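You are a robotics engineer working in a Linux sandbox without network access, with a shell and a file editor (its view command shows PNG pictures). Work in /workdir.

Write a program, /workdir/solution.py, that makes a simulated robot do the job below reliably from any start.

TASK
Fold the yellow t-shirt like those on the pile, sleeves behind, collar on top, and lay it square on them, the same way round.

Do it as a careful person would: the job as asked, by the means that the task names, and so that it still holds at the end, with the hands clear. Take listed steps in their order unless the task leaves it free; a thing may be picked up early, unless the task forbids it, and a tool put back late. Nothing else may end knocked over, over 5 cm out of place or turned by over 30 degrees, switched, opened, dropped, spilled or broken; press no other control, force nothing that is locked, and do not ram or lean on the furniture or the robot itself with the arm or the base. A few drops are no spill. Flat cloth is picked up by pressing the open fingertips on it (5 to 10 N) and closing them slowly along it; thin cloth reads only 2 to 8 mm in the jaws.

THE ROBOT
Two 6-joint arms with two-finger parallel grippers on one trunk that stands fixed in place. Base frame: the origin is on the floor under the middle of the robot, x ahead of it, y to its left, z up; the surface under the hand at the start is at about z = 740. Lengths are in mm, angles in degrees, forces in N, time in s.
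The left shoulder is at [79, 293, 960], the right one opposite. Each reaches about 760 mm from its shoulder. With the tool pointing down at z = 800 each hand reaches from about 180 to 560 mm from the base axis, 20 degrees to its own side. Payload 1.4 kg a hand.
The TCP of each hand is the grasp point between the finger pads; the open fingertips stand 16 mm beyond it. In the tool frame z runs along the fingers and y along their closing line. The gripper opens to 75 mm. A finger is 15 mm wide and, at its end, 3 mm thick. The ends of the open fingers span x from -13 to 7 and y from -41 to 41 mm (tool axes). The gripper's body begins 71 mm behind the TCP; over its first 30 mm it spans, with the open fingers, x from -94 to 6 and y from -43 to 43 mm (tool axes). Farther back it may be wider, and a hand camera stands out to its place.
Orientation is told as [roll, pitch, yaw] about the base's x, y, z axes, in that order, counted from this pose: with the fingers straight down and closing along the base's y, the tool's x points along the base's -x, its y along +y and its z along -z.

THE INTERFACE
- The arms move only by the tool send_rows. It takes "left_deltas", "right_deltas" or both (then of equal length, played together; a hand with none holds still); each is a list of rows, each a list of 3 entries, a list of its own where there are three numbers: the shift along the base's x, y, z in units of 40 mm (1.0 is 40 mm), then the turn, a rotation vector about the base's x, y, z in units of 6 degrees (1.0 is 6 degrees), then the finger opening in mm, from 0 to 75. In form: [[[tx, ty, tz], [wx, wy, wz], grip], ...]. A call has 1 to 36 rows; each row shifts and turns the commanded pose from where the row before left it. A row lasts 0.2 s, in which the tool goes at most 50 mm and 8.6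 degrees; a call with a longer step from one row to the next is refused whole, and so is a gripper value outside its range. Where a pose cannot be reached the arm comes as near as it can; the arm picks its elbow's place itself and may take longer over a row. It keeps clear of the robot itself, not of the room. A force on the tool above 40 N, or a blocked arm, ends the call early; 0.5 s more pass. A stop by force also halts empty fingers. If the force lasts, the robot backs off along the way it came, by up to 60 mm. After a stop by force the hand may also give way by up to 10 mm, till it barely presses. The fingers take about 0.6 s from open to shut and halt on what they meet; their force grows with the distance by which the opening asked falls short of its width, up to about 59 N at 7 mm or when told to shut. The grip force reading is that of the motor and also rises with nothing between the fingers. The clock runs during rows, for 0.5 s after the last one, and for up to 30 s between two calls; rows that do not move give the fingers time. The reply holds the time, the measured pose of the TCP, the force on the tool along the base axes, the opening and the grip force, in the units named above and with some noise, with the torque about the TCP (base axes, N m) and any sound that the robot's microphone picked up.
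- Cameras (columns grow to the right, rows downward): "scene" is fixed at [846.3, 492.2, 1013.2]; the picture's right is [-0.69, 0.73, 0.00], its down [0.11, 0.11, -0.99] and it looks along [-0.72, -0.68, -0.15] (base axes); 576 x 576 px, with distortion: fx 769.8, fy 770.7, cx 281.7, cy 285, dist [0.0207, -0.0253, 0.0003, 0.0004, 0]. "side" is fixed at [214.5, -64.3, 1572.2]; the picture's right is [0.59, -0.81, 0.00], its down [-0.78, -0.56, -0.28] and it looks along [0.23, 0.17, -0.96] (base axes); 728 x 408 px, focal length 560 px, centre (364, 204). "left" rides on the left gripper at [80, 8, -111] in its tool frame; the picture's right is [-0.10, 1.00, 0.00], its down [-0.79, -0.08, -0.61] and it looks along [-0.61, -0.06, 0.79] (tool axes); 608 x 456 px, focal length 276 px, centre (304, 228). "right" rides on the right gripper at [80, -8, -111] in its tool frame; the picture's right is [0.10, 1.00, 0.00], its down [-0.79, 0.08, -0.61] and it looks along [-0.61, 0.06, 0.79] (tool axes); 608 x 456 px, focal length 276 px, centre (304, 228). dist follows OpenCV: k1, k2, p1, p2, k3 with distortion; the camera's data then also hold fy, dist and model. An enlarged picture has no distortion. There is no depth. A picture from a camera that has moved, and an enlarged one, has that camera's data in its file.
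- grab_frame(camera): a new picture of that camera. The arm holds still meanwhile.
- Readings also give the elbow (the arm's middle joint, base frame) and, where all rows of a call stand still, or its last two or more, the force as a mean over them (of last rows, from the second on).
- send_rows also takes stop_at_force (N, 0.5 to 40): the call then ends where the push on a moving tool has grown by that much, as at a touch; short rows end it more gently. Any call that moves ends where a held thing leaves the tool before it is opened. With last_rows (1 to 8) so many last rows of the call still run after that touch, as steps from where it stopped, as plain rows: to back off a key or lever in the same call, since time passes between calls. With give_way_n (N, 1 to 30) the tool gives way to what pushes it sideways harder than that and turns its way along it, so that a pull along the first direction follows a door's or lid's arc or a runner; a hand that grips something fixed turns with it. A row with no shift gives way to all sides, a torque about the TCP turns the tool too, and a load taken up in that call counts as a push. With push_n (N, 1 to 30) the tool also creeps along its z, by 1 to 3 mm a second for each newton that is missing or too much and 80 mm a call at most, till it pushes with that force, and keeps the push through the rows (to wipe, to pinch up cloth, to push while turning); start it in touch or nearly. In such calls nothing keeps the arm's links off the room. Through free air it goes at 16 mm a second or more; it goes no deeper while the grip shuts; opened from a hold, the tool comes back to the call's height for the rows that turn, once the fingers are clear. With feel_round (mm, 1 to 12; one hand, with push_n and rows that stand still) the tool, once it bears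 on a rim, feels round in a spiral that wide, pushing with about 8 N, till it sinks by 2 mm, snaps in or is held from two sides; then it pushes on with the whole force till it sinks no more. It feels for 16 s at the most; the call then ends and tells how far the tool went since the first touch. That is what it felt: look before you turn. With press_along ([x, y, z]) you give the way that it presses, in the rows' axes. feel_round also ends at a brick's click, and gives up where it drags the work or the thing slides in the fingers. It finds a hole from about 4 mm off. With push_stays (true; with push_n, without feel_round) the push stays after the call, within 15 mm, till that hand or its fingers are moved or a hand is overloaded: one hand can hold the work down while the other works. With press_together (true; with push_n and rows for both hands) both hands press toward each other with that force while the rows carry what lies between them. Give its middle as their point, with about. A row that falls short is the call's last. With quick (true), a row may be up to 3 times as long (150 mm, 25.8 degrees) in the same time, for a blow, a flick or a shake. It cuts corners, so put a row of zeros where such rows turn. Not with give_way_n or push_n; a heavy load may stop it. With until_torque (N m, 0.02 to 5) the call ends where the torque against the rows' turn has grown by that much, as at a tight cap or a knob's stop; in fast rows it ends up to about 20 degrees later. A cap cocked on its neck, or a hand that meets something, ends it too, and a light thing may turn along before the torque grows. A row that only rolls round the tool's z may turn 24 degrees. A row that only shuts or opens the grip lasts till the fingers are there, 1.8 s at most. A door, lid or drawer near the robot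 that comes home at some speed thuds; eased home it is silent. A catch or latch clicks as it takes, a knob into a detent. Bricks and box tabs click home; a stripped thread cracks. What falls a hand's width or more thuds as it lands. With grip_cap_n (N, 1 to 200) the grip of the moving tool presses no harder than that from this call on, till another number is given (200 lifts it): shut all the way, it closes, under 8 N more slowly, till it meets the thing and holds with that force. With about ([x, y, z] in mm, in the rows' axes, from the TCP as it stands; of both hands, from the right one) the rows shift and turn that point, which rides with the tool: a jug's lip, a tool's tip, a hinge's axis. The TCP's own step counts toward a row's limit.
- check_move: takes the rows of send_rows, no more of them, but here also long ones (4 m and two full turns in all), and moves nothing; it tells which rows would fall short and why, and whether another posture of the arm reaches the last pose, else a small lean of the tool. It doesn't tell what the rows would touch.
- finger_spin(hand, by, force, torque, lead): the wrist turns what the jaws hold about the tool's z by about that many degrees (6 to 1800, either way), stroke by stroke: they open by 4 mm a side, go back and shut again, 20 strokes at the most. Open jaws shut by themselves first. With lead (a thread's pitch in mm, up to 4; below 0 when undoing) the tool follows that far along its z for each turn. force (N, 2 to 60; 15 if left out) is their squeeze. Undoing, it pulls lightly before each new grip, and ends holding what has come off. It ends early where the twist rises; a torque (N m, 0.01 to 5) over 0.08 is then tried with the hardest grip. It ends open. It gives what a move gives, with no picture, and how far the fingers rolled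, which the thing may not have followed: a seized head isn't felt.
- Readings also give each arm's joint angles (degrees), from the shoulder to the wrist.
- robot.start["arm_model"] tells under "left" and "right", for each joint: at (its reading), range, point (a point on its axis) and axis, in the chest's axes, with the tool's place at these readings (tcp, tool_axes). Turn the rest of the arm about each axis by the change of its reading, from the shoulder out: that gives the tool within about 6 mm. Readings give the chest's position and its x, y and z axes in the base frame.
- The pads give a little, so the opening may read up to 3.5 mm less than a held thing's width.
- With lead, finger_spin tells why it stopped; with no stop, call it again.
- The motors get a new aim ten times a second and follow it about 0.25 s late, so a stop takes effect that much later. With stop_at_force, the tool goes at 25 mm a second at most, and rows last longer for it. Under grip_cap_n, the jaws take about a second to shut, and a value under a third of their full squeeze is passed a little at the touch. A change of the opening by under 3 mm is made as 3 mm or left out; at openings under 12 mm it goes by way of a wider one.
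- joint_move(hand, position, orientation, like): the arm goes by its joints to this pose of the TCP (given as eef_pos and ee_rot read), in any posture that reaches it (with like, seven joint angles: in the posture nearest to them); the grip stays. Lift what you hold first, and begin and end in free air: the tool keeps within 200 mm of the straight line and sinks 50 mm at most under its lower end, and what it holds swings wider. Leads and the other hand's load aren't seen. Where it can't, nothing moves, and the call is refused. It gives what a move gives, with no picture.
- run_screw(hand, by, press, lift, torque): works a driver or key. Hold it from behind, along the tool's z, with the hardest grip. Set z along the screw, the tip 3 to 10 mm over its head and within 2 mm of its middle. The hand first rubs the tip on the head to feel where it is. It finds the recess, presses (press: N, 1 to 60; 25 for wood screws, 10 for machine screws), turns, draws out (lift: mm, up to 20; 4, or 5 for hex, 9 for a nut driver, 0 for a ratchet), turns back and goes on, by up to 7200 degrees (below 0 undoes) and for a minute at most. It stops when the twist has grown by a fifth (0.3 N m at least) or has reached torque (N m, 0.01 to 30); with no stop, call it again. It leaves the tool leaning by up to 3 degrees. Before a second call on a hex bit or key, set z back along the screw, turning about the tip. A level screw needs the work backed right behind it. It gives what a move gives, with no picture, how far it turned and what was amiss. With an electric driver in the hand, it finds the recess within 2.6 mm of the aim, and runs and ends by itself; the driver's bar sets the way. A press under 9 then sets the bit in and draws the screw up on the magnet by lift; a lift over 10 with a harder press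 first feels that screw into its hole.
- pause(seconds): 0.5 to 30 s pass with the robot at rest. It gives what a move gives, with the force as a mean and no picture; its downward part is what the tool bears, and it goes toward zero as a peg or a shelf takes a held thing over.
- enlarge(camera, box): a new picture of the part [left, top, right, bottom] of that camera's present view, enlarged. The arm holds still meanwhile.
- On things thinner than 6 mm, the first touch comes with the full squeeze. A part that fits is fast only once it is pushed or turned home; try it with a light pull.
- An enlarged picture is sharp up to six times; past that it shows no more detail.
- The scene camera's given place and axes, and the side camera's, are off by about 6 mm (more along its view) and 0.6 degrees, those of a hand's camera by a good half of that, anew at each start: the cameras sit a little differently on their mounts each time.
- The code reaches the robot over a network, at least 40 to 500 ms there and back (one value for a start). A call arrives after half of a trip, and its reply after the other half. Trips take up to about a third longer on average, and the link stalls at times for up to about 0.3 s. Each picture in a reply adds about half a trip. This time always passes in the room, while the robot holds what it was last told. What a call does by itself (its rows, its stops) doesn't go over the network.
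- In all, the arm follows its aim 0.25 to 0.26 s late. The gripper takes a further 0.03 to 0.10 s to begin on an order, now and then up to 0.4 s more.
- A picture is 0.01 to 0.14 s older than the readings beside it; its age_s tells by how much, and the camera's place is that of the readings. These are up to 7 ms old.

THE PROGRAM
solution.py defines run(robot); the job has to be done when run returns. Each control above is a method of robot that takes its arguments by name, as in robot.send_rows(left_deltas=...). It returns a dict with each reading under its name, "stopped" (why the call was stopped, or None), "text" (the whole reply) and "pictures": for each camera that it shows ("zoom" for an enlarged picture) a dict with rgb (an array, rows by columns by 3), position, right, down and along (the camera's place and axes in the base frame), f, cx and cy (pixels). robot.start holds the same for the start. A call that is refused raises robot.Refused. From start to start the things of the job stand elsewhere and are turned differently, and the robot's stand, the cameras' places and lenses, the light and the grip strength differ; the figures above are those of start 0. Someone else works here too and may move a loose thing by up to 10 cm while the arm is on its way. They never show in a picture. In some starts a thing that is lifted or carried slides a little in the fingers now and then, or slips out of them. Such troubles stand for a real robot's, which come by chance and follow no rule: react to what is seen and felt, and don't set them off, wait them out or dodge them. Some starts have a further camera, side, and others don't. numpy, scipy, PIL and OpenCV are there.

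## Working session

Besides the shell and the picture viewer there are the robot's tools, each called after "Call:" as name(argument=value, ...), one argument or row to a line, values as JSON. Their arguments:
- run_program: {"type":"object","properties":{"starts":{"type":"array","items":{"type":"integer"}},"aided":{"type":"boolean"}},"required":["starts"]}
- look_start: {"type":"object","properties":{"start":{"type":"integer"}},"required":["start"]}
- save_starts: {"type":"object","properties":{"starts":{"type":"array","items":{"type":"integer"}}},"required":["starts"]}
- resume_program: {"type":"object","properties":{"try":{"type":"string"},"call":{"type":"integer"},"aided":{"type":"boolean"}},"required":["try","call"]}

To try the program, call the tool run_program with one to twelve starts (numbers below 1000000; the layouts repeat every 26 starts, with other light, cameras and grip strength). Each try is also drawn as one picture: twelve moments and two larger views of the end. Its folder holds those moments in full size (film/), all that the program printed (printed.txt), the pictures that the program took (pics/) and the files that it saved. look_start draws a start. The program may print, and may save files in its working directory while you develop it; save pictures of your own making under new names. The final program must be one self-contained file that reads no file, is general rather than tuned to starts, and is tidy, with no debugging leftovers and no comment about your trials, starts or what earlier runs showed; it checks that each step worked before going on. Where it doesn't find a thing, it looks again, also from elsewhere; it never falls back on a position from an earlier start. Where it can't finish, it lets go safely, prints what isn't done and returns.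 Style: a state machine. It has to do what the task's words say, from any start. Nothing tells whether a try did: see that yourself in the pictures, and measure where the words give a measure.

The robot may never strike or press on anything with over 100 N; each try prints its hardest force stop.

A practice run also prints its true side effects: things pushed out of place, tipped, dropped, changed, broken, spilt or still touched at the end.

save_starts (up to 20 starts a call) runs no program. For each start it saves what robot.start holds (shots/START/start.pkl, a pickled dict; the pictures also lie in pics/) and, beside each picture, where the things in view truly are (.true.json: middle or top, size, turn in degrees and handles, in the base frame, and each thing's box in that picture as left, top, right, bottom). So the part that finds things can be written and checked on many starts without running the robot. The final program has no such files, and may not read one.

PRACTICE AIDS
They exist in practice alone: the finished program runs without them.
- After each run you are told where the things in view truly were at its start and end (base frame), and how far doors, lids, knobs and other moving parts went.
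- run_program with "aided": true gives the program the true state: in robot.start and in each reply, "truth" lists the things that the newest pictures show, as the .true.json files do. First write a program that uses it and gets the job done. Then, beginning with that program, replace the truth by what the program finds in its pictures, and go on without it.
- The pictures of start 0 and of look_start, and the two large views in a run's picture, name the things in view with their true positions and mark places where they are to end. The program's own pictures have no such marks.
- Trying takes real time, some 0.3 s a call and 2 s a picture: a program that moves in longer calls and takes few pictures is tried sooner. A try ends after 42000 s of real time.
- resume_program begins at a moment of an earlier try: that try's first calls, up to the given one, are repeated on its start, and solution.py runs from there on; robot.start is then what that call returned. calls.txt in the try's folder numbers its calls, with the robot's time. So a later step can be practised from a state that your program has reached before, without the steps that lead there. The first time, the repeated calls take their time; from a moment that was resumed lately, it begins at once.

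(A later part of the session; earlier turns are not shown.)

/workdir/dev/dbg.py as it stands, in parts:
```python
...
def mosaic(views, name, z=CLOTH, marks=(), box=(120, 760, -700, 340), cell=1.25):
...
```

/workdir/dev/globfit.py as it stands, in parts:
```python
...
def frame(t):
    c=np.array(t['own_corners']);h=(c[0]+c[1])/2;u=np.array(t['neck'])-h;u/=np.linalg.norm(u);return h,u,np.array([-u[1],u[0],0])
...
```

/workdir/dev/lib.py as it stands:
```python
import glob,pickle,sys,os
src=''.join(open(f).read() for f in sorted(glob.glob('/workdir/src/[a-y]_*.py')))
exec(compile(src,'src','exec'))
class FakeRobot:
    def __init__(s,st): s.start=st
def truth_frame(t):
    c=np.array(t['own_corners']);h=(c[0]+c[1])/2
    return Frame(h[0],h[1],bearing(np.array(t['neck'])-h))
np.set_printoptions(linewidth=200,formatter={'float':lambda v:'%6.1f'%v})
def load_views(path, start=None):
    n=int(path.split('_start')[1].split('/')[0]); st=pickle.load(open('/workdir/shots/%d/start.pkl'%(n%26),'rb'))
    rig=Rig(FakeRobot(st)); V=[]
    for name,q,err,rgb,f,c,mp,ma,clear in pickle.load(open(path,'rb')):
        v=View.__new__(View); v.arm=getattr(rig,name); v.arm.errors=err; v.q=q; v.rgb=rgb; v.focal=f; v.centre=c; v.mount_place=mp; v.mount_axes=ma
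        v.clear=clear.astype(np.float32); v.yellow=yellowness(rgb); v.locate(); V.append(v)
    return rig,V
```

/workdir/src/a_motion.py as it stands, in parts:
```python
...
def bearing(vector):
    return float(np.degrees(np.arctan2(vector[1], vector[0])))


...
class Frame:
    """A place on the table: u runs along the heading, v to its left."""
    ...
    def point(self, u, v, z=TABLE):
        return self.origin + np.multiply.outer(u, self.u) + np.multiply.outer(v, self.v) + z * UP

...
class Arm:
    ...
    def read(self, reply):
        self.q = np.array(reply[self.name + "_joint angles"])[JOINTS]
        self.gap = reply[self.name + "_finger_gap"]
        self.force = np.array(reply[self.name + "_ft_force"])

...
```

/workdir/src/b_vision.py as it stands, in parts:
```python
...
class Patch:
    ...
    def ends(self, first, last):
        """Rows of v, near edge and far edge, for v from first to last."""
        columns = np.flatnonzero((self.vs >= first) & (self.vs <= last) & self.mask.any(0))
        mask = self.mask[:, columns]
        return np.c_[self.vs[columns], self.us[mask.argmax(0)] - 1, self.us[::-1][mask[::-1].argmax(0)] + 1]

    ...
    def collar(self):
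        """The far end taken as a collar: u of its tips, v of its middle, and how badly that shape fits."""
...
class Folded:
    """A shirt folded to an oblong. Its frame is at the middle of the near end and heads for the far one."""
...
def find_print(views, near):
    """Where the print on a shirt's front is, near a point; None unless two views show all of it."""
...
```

```bash
cd /workdir; cat > dev/t4.py <<'E'
import sys; sys.path.insert(0,'dev')
from lib import *
P=pickle.load(open('dev/piles.pkl','rb')); print(type(P), P if not isinstance(P,dict) else list(P.items())[:2])
E
python3 dev/t4.py | cut -c1-1500; grep -n "PILE" runs/015_*/out.txt | cut -c1-200; ls runs/015_start625/pics | head -5; sed -n 1,12p runs/021_start625/calls.txt | cut -c1-200; grep '^  #' runs/021_start625/out.txt | cut -c1-170 | sed -n 1,70p
```

```text
<class 'dict'> [(2, (540.0, -360.0, -93.0)), (0, (456.0, -316.0, -99.0))]
runs/015_start625/out.txt:8:PILE {'name': 'folded yellow t-shirt', 'centre': [297.0, -369.0, 792.0], 'size': [189.0, 229.0, 21.0], 'yaw': -99.0, 'tilt': 0, 'foot_top_z': [782.0, 802.0]}
runs/015_start654/out.txt:8:PILE {'name': 'folded yellow t-shirt', 'centre': [444.0, -409.0, 792.0], 'size': [189.0, 229.0, 21.0], 'yaw': -104.0, 'tilt': 0, 'foot_top_z': [782.0, 802.0]}
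runs/015_start681/out.txt:8:PILE {'name': 'folded yellow t-shirt', 'centre': [368.0, -347.0, 792.0], 'size': [189.0, 229.0, 21.0], 'yaw': -96.0, 'tilt': 0, 'foot_top_z': [782.0, 802.0]}
runs/015_start711/out.txt:8:PILE {'name': 'folded yellow t-shirt', 'centre': [415.0, -348.0, 792.0], 'size': [189.0, 229.0, 21.0], 'yaw': -107.0, 'tilt': 0, 'foot_top_z': [782.0, 802.0]}
runs/015_start738/out.txt:8:PILE {'name': 'folded yellow t-shirt', 'centre': [399.0, -399.0, 792.0], 'size': [189.0, 229.0, 21.0], 'yaw': -95.0, 'tilt': 0, 'foot_top_z': [782.0, 802.0]}
runs/015_start764/out.txt:8:PILE {'name': 'folded yellow t-shirt', 'centre': [399.0, -399.0, 792.0], 'size': [189.0, 229.0, 21.0], 'yaw': -95.0, 'tilt': 0, 'foot_top_z': [782.0, 802.0]}
runs/015_start793/out.txt:8:PILE {'name': 'folded yellow t-shirt', 'centre': [371.0, -384.0, 792.0], 'size': [189.0, 229.0, 21.0], 'yaw': -90.0, 'tilt': 0, 'foot_top_z': [782.0, 802.0]}
runs/015_start821/out.txt:8:PILE {'name': 'folded yellow t-shirt', 'centre': [388.0, -470.0, 792.0], 'size': [189.0, 229.0, 21.0], 'yaw': -91.0, 'tilt': 0, 'foot_top_z': [782.0, 802.0]}
000_left.json
000_left.png
000_right.json
000_right.png
000_scene.json
1 0.1 s check_move
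2 1.4 s send_rows
3 1.6 s grab_frame
4 1.9 s grab_frame
5 2.2 s check_move
6 5.5 s send_rows
7 5.6 s grab_frame
8 5.9 s grab_frame
9 6.2 s check_move
10 8.7 s send_rows
11 8.8 s grab_frame
12 9.1 s grab_frame
  #1 joint t=127.0 l [327.2 251.0 972.5] [0.0 2.6 -3.8] g0.0 F[2.8 -0.8 0.7]  
  #2 joint t=128.4 r [333.8 -246.4 966.3] [1.9 0.2 9.1] g0.0 F[1.5 0.6 1.0]  
  #4 send_ t=132.6 l [693.7 94.2 804.5] [-6.8 -54.0 -38.3] g32.0 F[-8.5 2.5 2.1] r [692.3 -49.6 812.4] [-1.0 -55.4 45.6] g32.0 F[-8.3 -1.5 0.7]  
  #5 send_ t=133.6 l [694.0 93.5 782.5] [-6.8 -54.0 -38.5] g32.0 F[-5.2 1.0 1.2] r [692.1 -49.2 785.9] [-1.1 -55.2 46.1] g32.0 F[0.4 -0.3 0.8]  
  #6 send_ t=134.6 l [696.4 93.3 784.0] [-6.3 -54.6 -38.9] g32.0 F[-6.4 2.6 1.7]  
  #7 send_ t=135.7 l [694.9 91.5 782.7] [-7.1 -54.5 -39.0] g32.0 F[-9.7 2.0 2.4]  
  #8 send_ t=138.4 l [692.2 92.6 751.8] [-7.6 -53.5 -38.4] g32.0 F[-3.9 1.2 6.3] r [692.5 -48.3 759.2] [-0.8 -55.5 45.8] g32.0 F[2.8 -0.6 6.2]  
  #9 send_ t=139.6 l [692.8 92.6 751.3] [-7.6 -53.5 -38.3] g32.1 F[-8.1 2.2 8.1] r [692.2 -49.2 757.8] [-1.0 -55.7 45.9] g32.0 F[0.7 -0.3 9.1]  
  #10 send_ t=140.4 r [691.9 -49.0 758.1] [-0.7 -55.5 45.8] g32.0 F[-5.6 -1.6 7.0]  
  #11 send_ t=142.9 l [688.3 85.5 752.7] [-6.6 -54.6 -38.6] g3.0 F[7.7 0.4 4.7] r [687.4 -41.1 760.4] [-2.9 -56.6 46.7] g2.0 F[5.1 1.0 4.9]  
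  #14 send_ t=146.4 l [485.9 80.9 932.4] [6.7 -44.5 -66.9] g2.9 F[2.7 -1.2 0.1] r [480.0 -36.2 932.9] [-12.2 -44.7 71.7] g1.8 F[1.7 1.7 -0.5]  
  #16 send_ t=149.4 l [281.9 86.1 774.3] [14.4 -27.7 -86.3] g2.8 F[0.6 0.2 2.6] r [279.0 -32.8 779.9] [-18.1 -29.3 89.7] g1.8 F[0.5 -0.2 2.4]  
  #19 send_ t=152.9 l [253.6 84.2 838.5] [18.3 -29.7 -87.9] g24.2 F[-0.8 1.1 -1.6] r [243.8 -30.1 838.7] [-20.2 -30.7 90.3] g23.8 F[0.1 -0.6 -0.6]  
  #21 send_ t=155.0 l [367.6 155.2 958.3] [1.1 -16.5 -86.6] g0.0 F[-3.0 1.8 -0.5] r [374.7 -107.7 956.3] [-4.3 -19.0 93.0] g0.0 F[-3.1 -1.2 -1.5]  
  #25 send_ t=156.9 l [430.5 157.2 958.0] [-0.3 -16.1 -86.8] g0.0 F[-3.2 0.5 -1.7] r [438.6 -108.6 955.5] [-3.0 -18.8 93.5] g0.0 F[-3.0 -1.7 -1.1]  
  #29 send_ t=163.2 l [331.1 15.0 842.0] [0.8 -1.1 48.1] g74.8 F[-0.2 0.3 1.7] r [332.2 -246.4 964.9] [0.9 -0.5 3.8] g0.0 F[2.9 0.5 1.0]  
  #30 send_ t=164.1 l [329.1 16.8 815.9] [2.0 -1.1 48.8] g74.8 F[-0.2 0.1 0.6]  
  #31 send_ t=164.9 l [329.7 15.9 793.4] [1.8 -1.1 48.8] g74.8 F[0.7 0.9 0.1]  
  #32 send_ t=166.0 l [334.3 12.3 793.8] [0.6 -1.2 48.8] g74.8 F[-2.7 2.5 0.3]  
  #33 send_ t=168.5 l [332.0 15.6 766.4] [1.2 -1.6 48.8] g74.8 F[0.9 0.1 1.9]  
  #34 send_ t=169.4 l [333.0 15.9 763.7] [1.6 -1.5 48.8] g74.7 F[-4.6 1.6 2.5]  
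  #35 send_ t=170.3 l [333.1 14.9 763.1] [1.5 -1.5 48.5] g74.7 F[-2.6 3.0 4.4]  
  #36 send_ t=177.4 l [391.7 10.3 765.4] [-2.1 1.8 -130.7] g74.7 F[2.2 -2.5 3.6]  
  #37 send_ t=178.9 l [396.8 5.8 816.6] [-0.1 1.5 -132.5] g74.8 F[-0.6 1.6 -0.6]  
  #39 send_ t=182.9 l [349.0 141.4 958.7] [-1.0 -15.5 -87.3] g0.0 F[3.1 -2.2 1.4] r [356.9 -127.6 954.2] [-2.4 -18.6 93.2] g0.0 F[3.3 0.4 0.9]  
  #43 send_ t=184.8 l [421.5 141.1 959.9] [-0.3 -16.0 -86.6] g0.0 F[-1.9 1.5 -2.1] r [429.0 -126.8 954.1] [-3.0 -18.7 93.8] g0.0 F[-3.4 -1.9 -1.6]  
  #47 send_ t=189.5 l [328.3 252.1 971.1] [1.2 1.3 1.8] g0.0 F[3.4 -0.6 0.8] r [332.9 -246.8 964.3] [0.8 -0.6 4.3] g0.0 F[2.7 1.2 0.7]  
  #50 send_ t=192.2 r [421.8 -103.8 845.2] [43.2 -3.8 19.8] g55.0 F[-4.6 -0.5 0.0]  
  #51 send_ t=193.3 r [417.3 -101.8 796.1] [44.8 -2.8 19.9] g55.0 F[0.6 -0.6 -0.6]  
  #52 send_ t=194.4 r [423.8 -100.6 796.6] [44.5 -4.6 19.9] g55.0 F[-1.3 -0.5 -1.0]  
  #53 send_ t=195.5 r [419.2 -102.3 801.0] [44.9 -3.0 19.7] g55.0 F[-0.4 0.5 -2.1]  
  #54 send_ t=197.8 r [426.9 -100.9 773.2] [44.7 -5.1 19.9] g55.0 F[-1.8 -0.3 1.5]  
  #55 send_ t=198.9 r [422.0 -100.2 774.7] [44.9 -3.5 19.8] g55.0 F[1.1 -0.5 -0.9]  
  #56 send_ t=200.8 r [414.3 -73.6 772.6] [44.6 -3.9 19.6] g55.0 F[3.4 -1.2 -1.4]  
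  #57 send_ t=208.3 r [409.0 -71.5 772.9] [44.7 -2.8 19.6] g7.5 F[1.2 -0.8 0.0]  
  #59 send_ t=212.9 r [299.6 -295.7 912.5] [45.0 -3.7 -6.8] g7.4 F[2.2 -0.9 -1.1]  
  #62 send_ t=215.6 r [288.4 -380.1 897.2] [44.7 -4.0 -7.0] g7.4 F[-1.3 3.2 -1.5]  
  #65 send_ t=218.5 r [278.0 -458.1 832.9] [45.1 -3.7 -7.2] g7.4 F[-1.0 4.1 -0.1]  
  #67 send_ t=221.3 r [264.3 -503.8 888.8] [38.4 -11.2 -5.9] g30.2 F[1.4 -2.1 -0.3]  
  #69 send_ t=226.0 l [330.6 250.6 970.7] [1.3 0.7 2.8] g0.0 F[3.2 -0.5 0.8] r [229.6 -310.3 1024.0] [12.5 -2.3 -91.4] g0.0 F[0.3 -1.5 1.5]  
  #73 send_ t=228.1 r [317.3 -335.7 1024.1] [6.7 -1.1 -92.5] g0.0 F[-1.4 1.1 -2.8]  
  #76 send_ t=234.5 r [300.3 -397.1 1027.1] [-7.0 -1.7 66.8] g0.0 F[1.1 -1.3 0.7]  
  #79 send_ t=236.4 r [212.7 -373.9 1022.5] [-10.9 -2.1 67.8] g0.0 F[0.2 -1.7 1.8]  
```

```bash
cd /workdir; cat > dev/t4.py <<'E'
import sys; sys.path.insert(0,'dev')
from lib import *
P=pickle.load(open('dev/piles.pkl','rb'))
for k in sorted(P):
    x,y,a=P[k]; q=Frame(x,y,a+90); s=q.point(0,285); e=q.point(0,-75); sc=q.point(0,195)
    r=lambda p: np.hypot(p[0]-60,p[1]+300)
    print(k,(x,y,a+90),'stage',s[:2],'r %.0f'%r(s),'scoop',sc[:2],'r %.0f'%r(sc),'end',e[:2],'r %.0f'%r(e), 'bearing-heading %.0f'%(bearing(e-(60,-300,0))-q.angle))
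E
python3 dev/t4.py; python3 - <<'E'
import pickle
s=pickle.load(open('/workdir/shots/0/start.pkl','rb')); print(s['arm_model']['right'])
E
```

```text
0 (456.0, -316.0, -9.0) stage [ 500.6  -34.5] r 514 scoop [ 486.5 -123.4] r 462 end [ 444.3 -390.1] r 395 bearing-heading -4
1 (297.0, -368.0, -9.0) stage [ 341.6  -86.5] r 353 scoop [ 327.5 -175.4] r 295 end [ 285.3 -442.1] r 266 bearing-heading -23
2 (540.0, -360.0, -3.0) stage [ 554.9  -75.4] r 543 scoop [ 550.2 -165.3] r 508 end [ 536.1 -434.9] r 495 bearing-heading -13
3 (382.0, -492.0, 18.0) stage [ 293.9 -220.9] r 247 scoop [ 321.7 -306.5] r 262 end [ 405.2 -563.3] r 434 bearing-heading -55
4 (444.0, -409.0, -14.0) stage [ 512.9 -132.5] r 483 scoop [ 491.2 -219.8] r 439 end [ 425.9 -481.8] r 409 bearing-heading -12
5 (368.0, -347.0, -6.0) stage [ 397.8  -63.6] r 412 scoop [ 388.4 -153.1] r 360 end [ 360.2 -421.6] r 324 bearing-heading -16
6 (318.0, -292.0, 11.0) stage [ 263.6  -12.2] r 353 scoop [ 280.8 -100.6] r 298 end [ 332.3 -365.6] r 280 bearing-heading -25
7 (344.0, -413.0, 15.0) stage [ 270.2 -137.7] r 266 scoop [ 293.5 -224.6] r 245 end [ 363.4 -485.4] r 356 bearing-heading -46
8 (367.0, -401.0, -13.0) stage [ 431.1 -123.3] r 411 scoop [ 410.9 -211.0] r 362 end [ 350.1 -474.1] r 338 bearing-heading -18
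9 (415.0, -348.0, -17.0) stage [ 498.3  -75.5] r 492 scoop [ 472.0 -161.5] r 435 end [ 393.1 -419.7] r 354 bearing-heading -3
10 (399.0, -400.0, -5.0) stage [ 423.8 -116.1] r 408 scoop [ 416.0 -205.7] r 368 end [ 392.5 -474.7] r 376 bearing-heading -23
11 (384.0, -370.0, 9.0) stage [ 339.4  -88.5] r 350 scoop [ 353.5 -177.4] r 318 end [ 395.7 -444.1] r 365 bearing-heading -32
12 (357.0, -496.0, -11.0) stage [ 411.4 -216.2] r 361 scoop [ 394.2 -304.6] r 334 end [ 342.7 -569.6] r 391 bearing-heading -33
13 (371.0, -384.0, 0.0) stage [ 371.0  -99.0] r 370 scoop [ 371.0 -189.0] r 330 end [ 371.0 -459.0] r 349 bearing-heading -27
14 (519.0, -360.0, -7.0) stage [ 553.7  -77.1] r 542 scoop [ 542.8 -166.5] r 501 end [ 509.9 -434.4] r 470 bearing-heading -10
15 (388.0, -470.0, -1.0) stage [ 393.0 -185.0] r 352 scoop [ 391.4 -275.0] r 332 end [ 386.7 -545.0] r 408 bearing-heading -36
16 (421.0, -392.0, -31.0) stage [ 567.8 -147.7] r 530 scoop [ 521.4 -224.9] r 468 end [ 382.4 -456.3] r 358 bearing-heading 5
17 (433.0, -355.0, -22.0) stage [ 539.8  -90.8] r 523 scoop [ 506.0 -174.2] r 463 end [ 404.9 -424.5] r 367 bearing-heading 2
18 (435.0, -304.0, -16.0) stage [ 513.6  -30.0] r 528 scoop [ 488.7 -116.6] r 466 end [ 414.3 -376.1] r 362 bearing-heading 4
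19 (491.0, -580.0, 16.0) stage [ 412.4 -306.0] r 352 scoop [ 437.3 -392.6] r 388 end [ 511.7 -652.1] r 573 bearing-heading -54
20 (406.0, -447.0, 0.0) stage [ 406.0 -162.0] r 373 scoop [ 406.0 -252.0] r 349 end [ 406.0 -522.0] r 411 bearing-heading -33
21 (405.0, -557.0, -6.0) stage [ 434.8 -273.6] r 376 scoop [ 425.4 -363.1] r 371 end [ 397.2 -631.6] r 473 bearing-heading -39
23 (507.0, -489.0, -28.0) stage [ 640.8 -237.4] r 584 scoop [ 598.5 -316.8] r 539 end [ 471.8 -555.2] r 484 bearing-heading -4
24 (475.0, -348.0, -11.0) stage [ 529.4  -68.2] r 523 scoop [ 512.2 -156.6] r 474 end [ 460.7 -421.6] r 419 bearing-heading -6
25 (492.0, -352.0, -1.0) stage [ 497.0  -67.0] r 495 scoop [ 495.4 -157.0] r 458 end [ 490.7 -427.0] r 449 bearing-heading -15
{'at': [32.97, 18.55, 0.0, 83.49, 77.84, 89.34, 32.3], 'range': [[-148.0, 173.0], [-88.0, 118.0], [0.0, 0.0], [2.0, 175.0], [-88.0, 88.0], [2.0, 178.0], [-118.0, 118.0]], 'point': [[60.0, -300.0, -40.9], [76.8, -289.1, 0.0], [76.8, -289.1, 0.0], [147.2, -243.4, 250.3], [358.7, -106.2, 257.9], [392.0, -84.6, 184.0], [358.7, -105.7, 148.6]], 'axis': [[0.0, 0.0, 1.0], [-0.5443, 0.8389, 0.0], [0.0, 0.0, 0.0], [-0.5443, 0.8389, 0.0], [-0.5443, 0.8389, 0.0], [-0.8389, -0.5443, -0.0021], [-0.0045, 0.0108, -0.9999]], 'slides': [False, False, False, False, False, False, False], 'tcp': [314.1, -104.8, 17.8], 'tool_axes': [[-0.9999, -0.0118, 0.0044], [-0.0118, 0.9999, 0.0108], [-0.0045, 0.0108, -0.9999]]}
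```

```bash
cd /workdir; cat > dev/t5.py <<'E'
import sys,re; sys.path.insert(0,'dev')
from lib import *
exec(open('dev/dbg.py').read().split('def mosaic')[1].join(['def mosaic','']).split('def snap')[0])
ims=[]
for d in sorted(glob.glob('runs/015_*')):
    if not os.path.exists(d+'/v_c_one.pkl'): continue
    rig,V=load_views(d+'/v_c_one.pkl'); ims.append(mosaic(V,'/tmp/x.jpg',748,box=(250,760,-130,160),cell=1.3))
    print(d[-3:],[l.strip()[:150] for l in open(d+'/out.txt') if l.startswith(('after first','fold v','TRUTH c_one','after slide'))])
cv2.imwrite('dev/v.jpg',np.concatenate(ims,1))
E
python3 dev/t5.py
```

```text
625 ['after slide 0.9345794392523364 [281.7 31.5 0.0] -2.4322000796463086 truth [285.0 31.5 0.0] -1.6574015434138984', 'TRUTH c_one [[292.0, -66.0, 753.0], [279.0, 179.0, 742.0], [627.0, 267.0, 742.0], [625.0, 48.0, 752.0]] [708.0, 15.0, 742.0] 774.0 0.83', 'after first 0.5373831775700935 [-4.0 -18.2] 1.8495832642407155', 'fold v [-93.0 -95.0 -95.0 -97.0 -97.0 -97.0 -99.0 -101.0 -105.0]']
654 ['after slide 0.9205607476635514 [283.2 13.3 0.0] 0.3245137557066676 truth [292.0 12.5 0.0] -0.33156909674718277', 'TRUTH c_one [[302.0, -89.0, 753.0], [277.0, 164.0, 742.0], [625.0, 257.0, 742.0], [606.0, 0.0, 769.0]] [699.0, 30.0, 760.0] 777.0 0.75', 'after first 0.4672897196261682 [-5.1 -14.6] 2.507553109161321', 'fold v [-93.0 -87.0 -87.0 -87.0 -87.0 -75.0 -67.0 -73.0 -39.0]']
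681 ['after slide 0.9252336448598131 [281.4 -0.4 0.0] 10.80616911628157 truth [284.5 2.0 0.0] 10.435753619659083', 'TRUTH c_one [[311.0, -76.0, 764.0], [240.0, 153.0, 742.0], [564.0, 308.0, 742.0], [598.0, 44.0, 776.0]] [682.0, 102.0, 742.0] 783.0 0.76', 'after first 0.5 [-9.0 -8.6] 1.6633776231078308', 'fold v [-85.0 -87.0 -87.0 -87.0 -85.0 -77.0 -71.0 -73.0 -57.0]']
738 ['after slide 0.9205607476635514 [277.4 3.6 0.0] 2.8921574982838285 truth [276.0 1.0 0.0] 2.5300282868063717', 'TRUTH c_one [[283.0, -78.0, 756.0], [255.0, 155.0, 742.0], [597.0, 263.0, 742.0], [606.0, 38.0, 759.0]] [676.0, 56.0, 742.0] 773.0 0.74', 'after first 0.5327102803738317 [-6.9 -11.4] 1.3617268625134944', 'fold v [-99.0 -99.0 -93.0 -89.0 -85.0 -71.0 -61.0 -55.0 -49.0]']
764 ['after slide 0.897196261682243 [276.8 -1.1 0.0] 3.0374448611114215 truth [271.5 -1.5 0.0] 2.5815296135556376', 'TRUTH c_one [[291.0, -96.0, 767.0], [259.0, 156.0, 742.0], [600.0, 262.0, 742.0], [608.0, 27.0, 765.0]] [681.0, 43.0, 742.0] 782.0 0.75', 'after first 0.5420560747663551 [-1.4 -7.8] 1.0661926347930417', 'fold v [-93.0 -93.0 -93.0 -91.0 -85.0 -71.0 -67.0 -65.0 -61.0]']
793 ['after slide 0.8738317757009346 [273.7 5.2 0.0] 3.881347476169753 truth [286.0 0.0 0.0] 2.391473443565343', 'TRUTH c_one [[296.0, -81.0, 743.0], [266.0, 169.0, 742.0], [611.0, 264.0, 741.0], [615.0, 58.0, 760.0]] [696.0, 22.0, 742.0] 773.0 0.76', 'after first 0.514018691588785 [-11.4 4.4] -0.26688415806874133', 'fold v [-65.0 -77.0 -71.0 -75.0 -79.0 -79.0 -81.0 -85.0 -83.0]']
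821 ['after slide 0.9158878504672897 [283.0 2.5 0.0] 1.173703708366467 truth [298.0 -1.5 0.0] 1.3923316172772255', 'TRUTH c_one [[303.0, -61.0, 750.0], [278.0, 139.0, 742.0], [620.0, 252.0, 742.0], [641.0, 32.0, 763.0]] [704.0, 48.0, 742.0] 775.0 0.7', 'after first 0.5280373831775701 [-1.4 -28.0] 4.052518831873439', 'fold v [-77.0 -77.0 -75.0 -71.0 -63.0 -51.0 -49.0 -49.0 -27.0]']
```

View /workdir/dev/v.jpg

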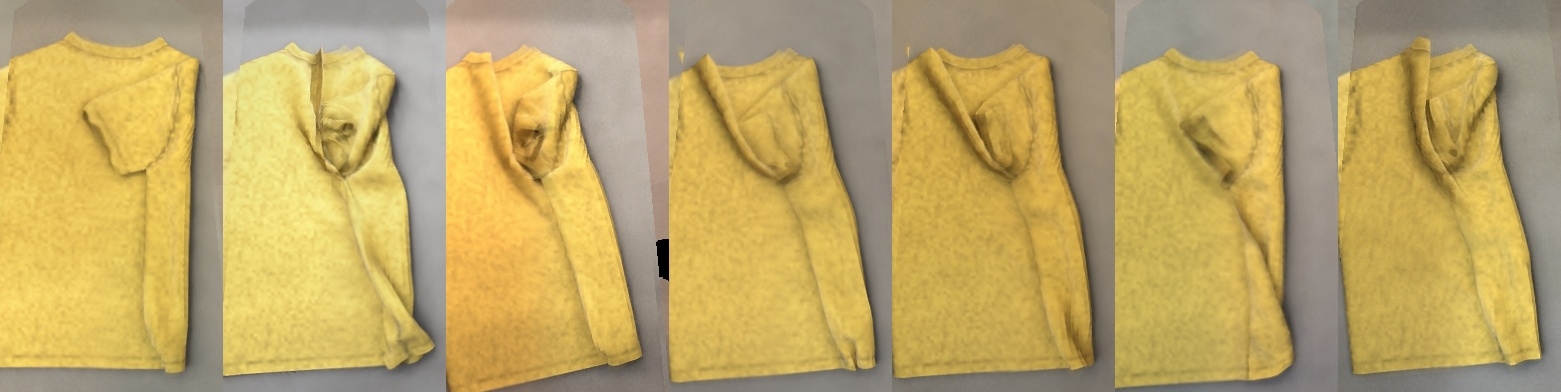

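```bash
cd /workdir; cat > dev/t6.py <<'E'
import sys,re,ast,time; sys.path.insert(0,'dev')
from lib import *
import lib
S=[]
for d in sorted(glob.glob('runs/015_*')):
    t=[ast.literal_eval(l[5:]) for l in open(d+'/out.txt') if l.startswith('PILE')][0]
    c=np.array(t['centre']); q=Frame(*c[:2],t['yaw']+90)
    rig,V=load_views(d+'/v_pile.pkl'); z=find_print(V,c)[2]
    S.append([Folded(V,c,q.angle+k,z-5) for k in (0,90,180,270)])
    p=S[-1][0]; v,_,e=p.patch.ends(-90,90).T; print(np.interp(np.arange(-88,89,8),v,e-p.length).round().astype(int).tolist())
for f,c,a,z in (('runs/021_start625/v_s1.pkl',(331,15,0),180,752),('runs/021_start625/v_s2.pkl',(388,3,0),17,752),('runs/021_start625/v_s3.pkl',(295,-350,0),-9,812)):
    rig,V=load_views(f); S.append([Folded(V,np.array(c),a+k,z) for k in (0,90,180,270)]); p=S[-1][0]; print(f,p.frame.origin,p.frame.angle,p.length,p.width,p.neck,find_print(V,np.r_[c[:2],z+10]))
    v,_,e=p.patch.ends(-90,90).T; print(np.interp(np.arange(-88,89,8),v,e-p.length).round().astype(int).tolist())
for T in ([(0,-16),(25,-14),(42,-9),(55,0),(62,-9),(152,-44.5)],[(0,-14),(25,-12),(40,-6),(51,0),(62,-7),(152,-43)],[(0,-12),(25,-10),(38,-5),(50,0),(62,-7),(152,-43)]):
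    lib.COLLAR_LINE=np.array(T); print(T)
    for row in S: print('   ',[round(float(f.patch.collar()[2]),1) for f in row], np.array(row[0].patch.collar()[:2]))
E
python3 dev/t6.py
```

```text
[-25, -21, -17, -15, -11, -3, -5, -7, -11, -13, -15, -15, -15, -13, -11, -11, -7, -5, -5, -11, -15, -17, -23]
[-26, -20, -16, -14, -12, -4, -4, -8, -10, -12, -14, -14, -14, -14, -12, -12, -8, -6, -6, -12, -16, -18, -24]
[-24, -20, -18, -14, -12, -4, -4, -8, -10, -12, -14, -14, -14, -14, -12, -10, -8, -4, -4, -12, -14, -18, -22]
[-24, -20, -18, -16, -12, -4, -4, -8, -10, -12, -14, -14, -14, -14, -12, -10, -8, -6, -4, -12, -14, -18, -22]
[-26, -20, -18, -14, -12, -4, -6, -8, -10, -12, -14, -14, -14, -14, -12, -10, -8, -4, -6, -12, -14, -18, -24]
[-24, -20, -16, -14, -12, -4, -4, -8, -10, -12, -14, -14, -14, -14, -12, -10, -8, -6, -6, -12, -14, -18, -24]
[-36, -20, -18, -16, -12, -6, -6, -8, -10, -12, -14, -14, -14, -12, -12, -10, -8, -4, -8, -14, -16, -20, -28]
[-35, -21, -19, -17, -13, -7, -7, -9, -11, -13, -13, -13, -13, -13, -11, -9, -7, -5, -9, -11, -15, -19, -29]
runs/021_start625/v_s1.pkl [ 451.0   17.1    0.0] 181.10712589897128 239.15353713998422 214.0 4.0 [ 331.9   16.8  763.9]
[-12, -4, -6, -6, 0, 4, -4, -6, -8, -10, -10, -12, -12, -12, -12, -12, -10, -16, -20, -22, -22, -28, -38]
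runs/021_start625/v_s2.pkl [ 273.7  -26.6    0.0] 15.394498849863435 240.43267632208816 212.0 -15.0 [ 390.1    4.2  762.5]
[-9, -7, -7, -5, -1, -5, -9, -11, -13, -13, -13, -13, -13, -13, -9, -9, -7, -19, -25, -23, -23, -25, -33]
runs/021_start625/v_s3.pkl [ 194.2 -342.1    0.0] -12.743117071817583 228.97321686262865 216.0 -11.0 [ 304.9 -371.3  831.8]
[-20, -18, -12, -2, -6, -8, -10, -12, -12, -12, -12, -12, -12, -12, -10, -6, -2, -12, -16, -22, -28, -32, -40]
[(0, -16), (25, -14), (42, -9), (55, 0), (62, -9), (152, -44.5)]
    [2.7, 3.7, 5.1, 3.6] [ 218.2    2.0]
    [2.8, 3.5, 4.7, 3.6] [ 218.9    2.0]
    [2.7, 3.6, 4.6, 3.5] [ 217.3    8.0]
    [2.6, 3.7, 4.4, 3.5] [ 221.1    4.0]
    [2.7, 3.7, 4.4, 3.7] [ 217.0    4.0]
    [2.7, 3.7, 4.5, 3.5] [ 221.0    2.0]
    [3.4, 3.9, 4.7, 3.8] [ 214.6    0.0]
    [3.4, 3.8, 4.4, 3.4] [ 209.7    0.0]
    [3.7, 3.9, 3.2, 4.0] [ 239.2    4.0]
    [3.3, 4.0, 3.3, 3.6] [ 240.4  -15.0]
    [3.2, 4.2, 3.5, 4.1] [ 229.0  -11.0]
[(0, -14), (25, -12), (40, -6), (51, 0), (62, -7), (152, -43)]
    [2.0, 3.7, 5.0, 3.6] [ 216.2    3.0]
    [2.2, 3.5, 4.6, 3.5] [ 216.8    3.0]
    [2.1, 3.5, 4.5, 3.4] [ 215.2    6.0]
    [2.0, 3.6, 4.3, 3.3] [ 219.0    5.0]
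    [2.1, 3.6, 4.3, 3.6] [ 214.9    4.0]
    [2.1, 3.6, 4.4, 3.4] [ 218.9    3.0]
    [2.8, 3.9, 4.6, 3.6] [ 212.6    3.0]
    [2.9, 3.7, 4.3, 3.3] [ 207.6    1.0]
    [3.4, 3.9, 3.1, 4.0] [ 237.6    0.0]
    [2.9, 3.9, 3.2, 3.6] [ 238.4  -15.0]
    [2.7, 4.0, 3.4, 4.0] [ 226.9  -11.0]
[(0, -12), (25, -10), (38, -5), (50, 0), (62, -7), (152, -43)]
    [1.3, 3.1, 4.2, 3.1] [ 215.0    3.0]
    [1.3, 2.9, 3.9, 3.0] [ 215.7    3.0]
    [1.3, 3.0, 3.8, 3.0] [ 214.1    5.0]
    [1.2, 3.1, 3.6, 2.9] [ 217.9    5.0]
    [1.2, 3.0, 3.6, 3.0] [ 213.8    4.0]
    [1.3, 3.1, 3.8, 2.8] [ 217.7    3.0]
    [1.9, 3.2, 4.0, 3.0] [ 211.5    3.0]
    [2.0, 3.1, 3.7, 2.7] [ 206.5    1.0]
    [2.7, 3.3, 2.6, 3.4] [ 237.2   -6.0]
    [2.2, 3.3, 2.7, 3.1] [ 237.2  -15.0]
    [2.1, 3.5, 2.7, 3.4] [ 225.7  -11.0]
```

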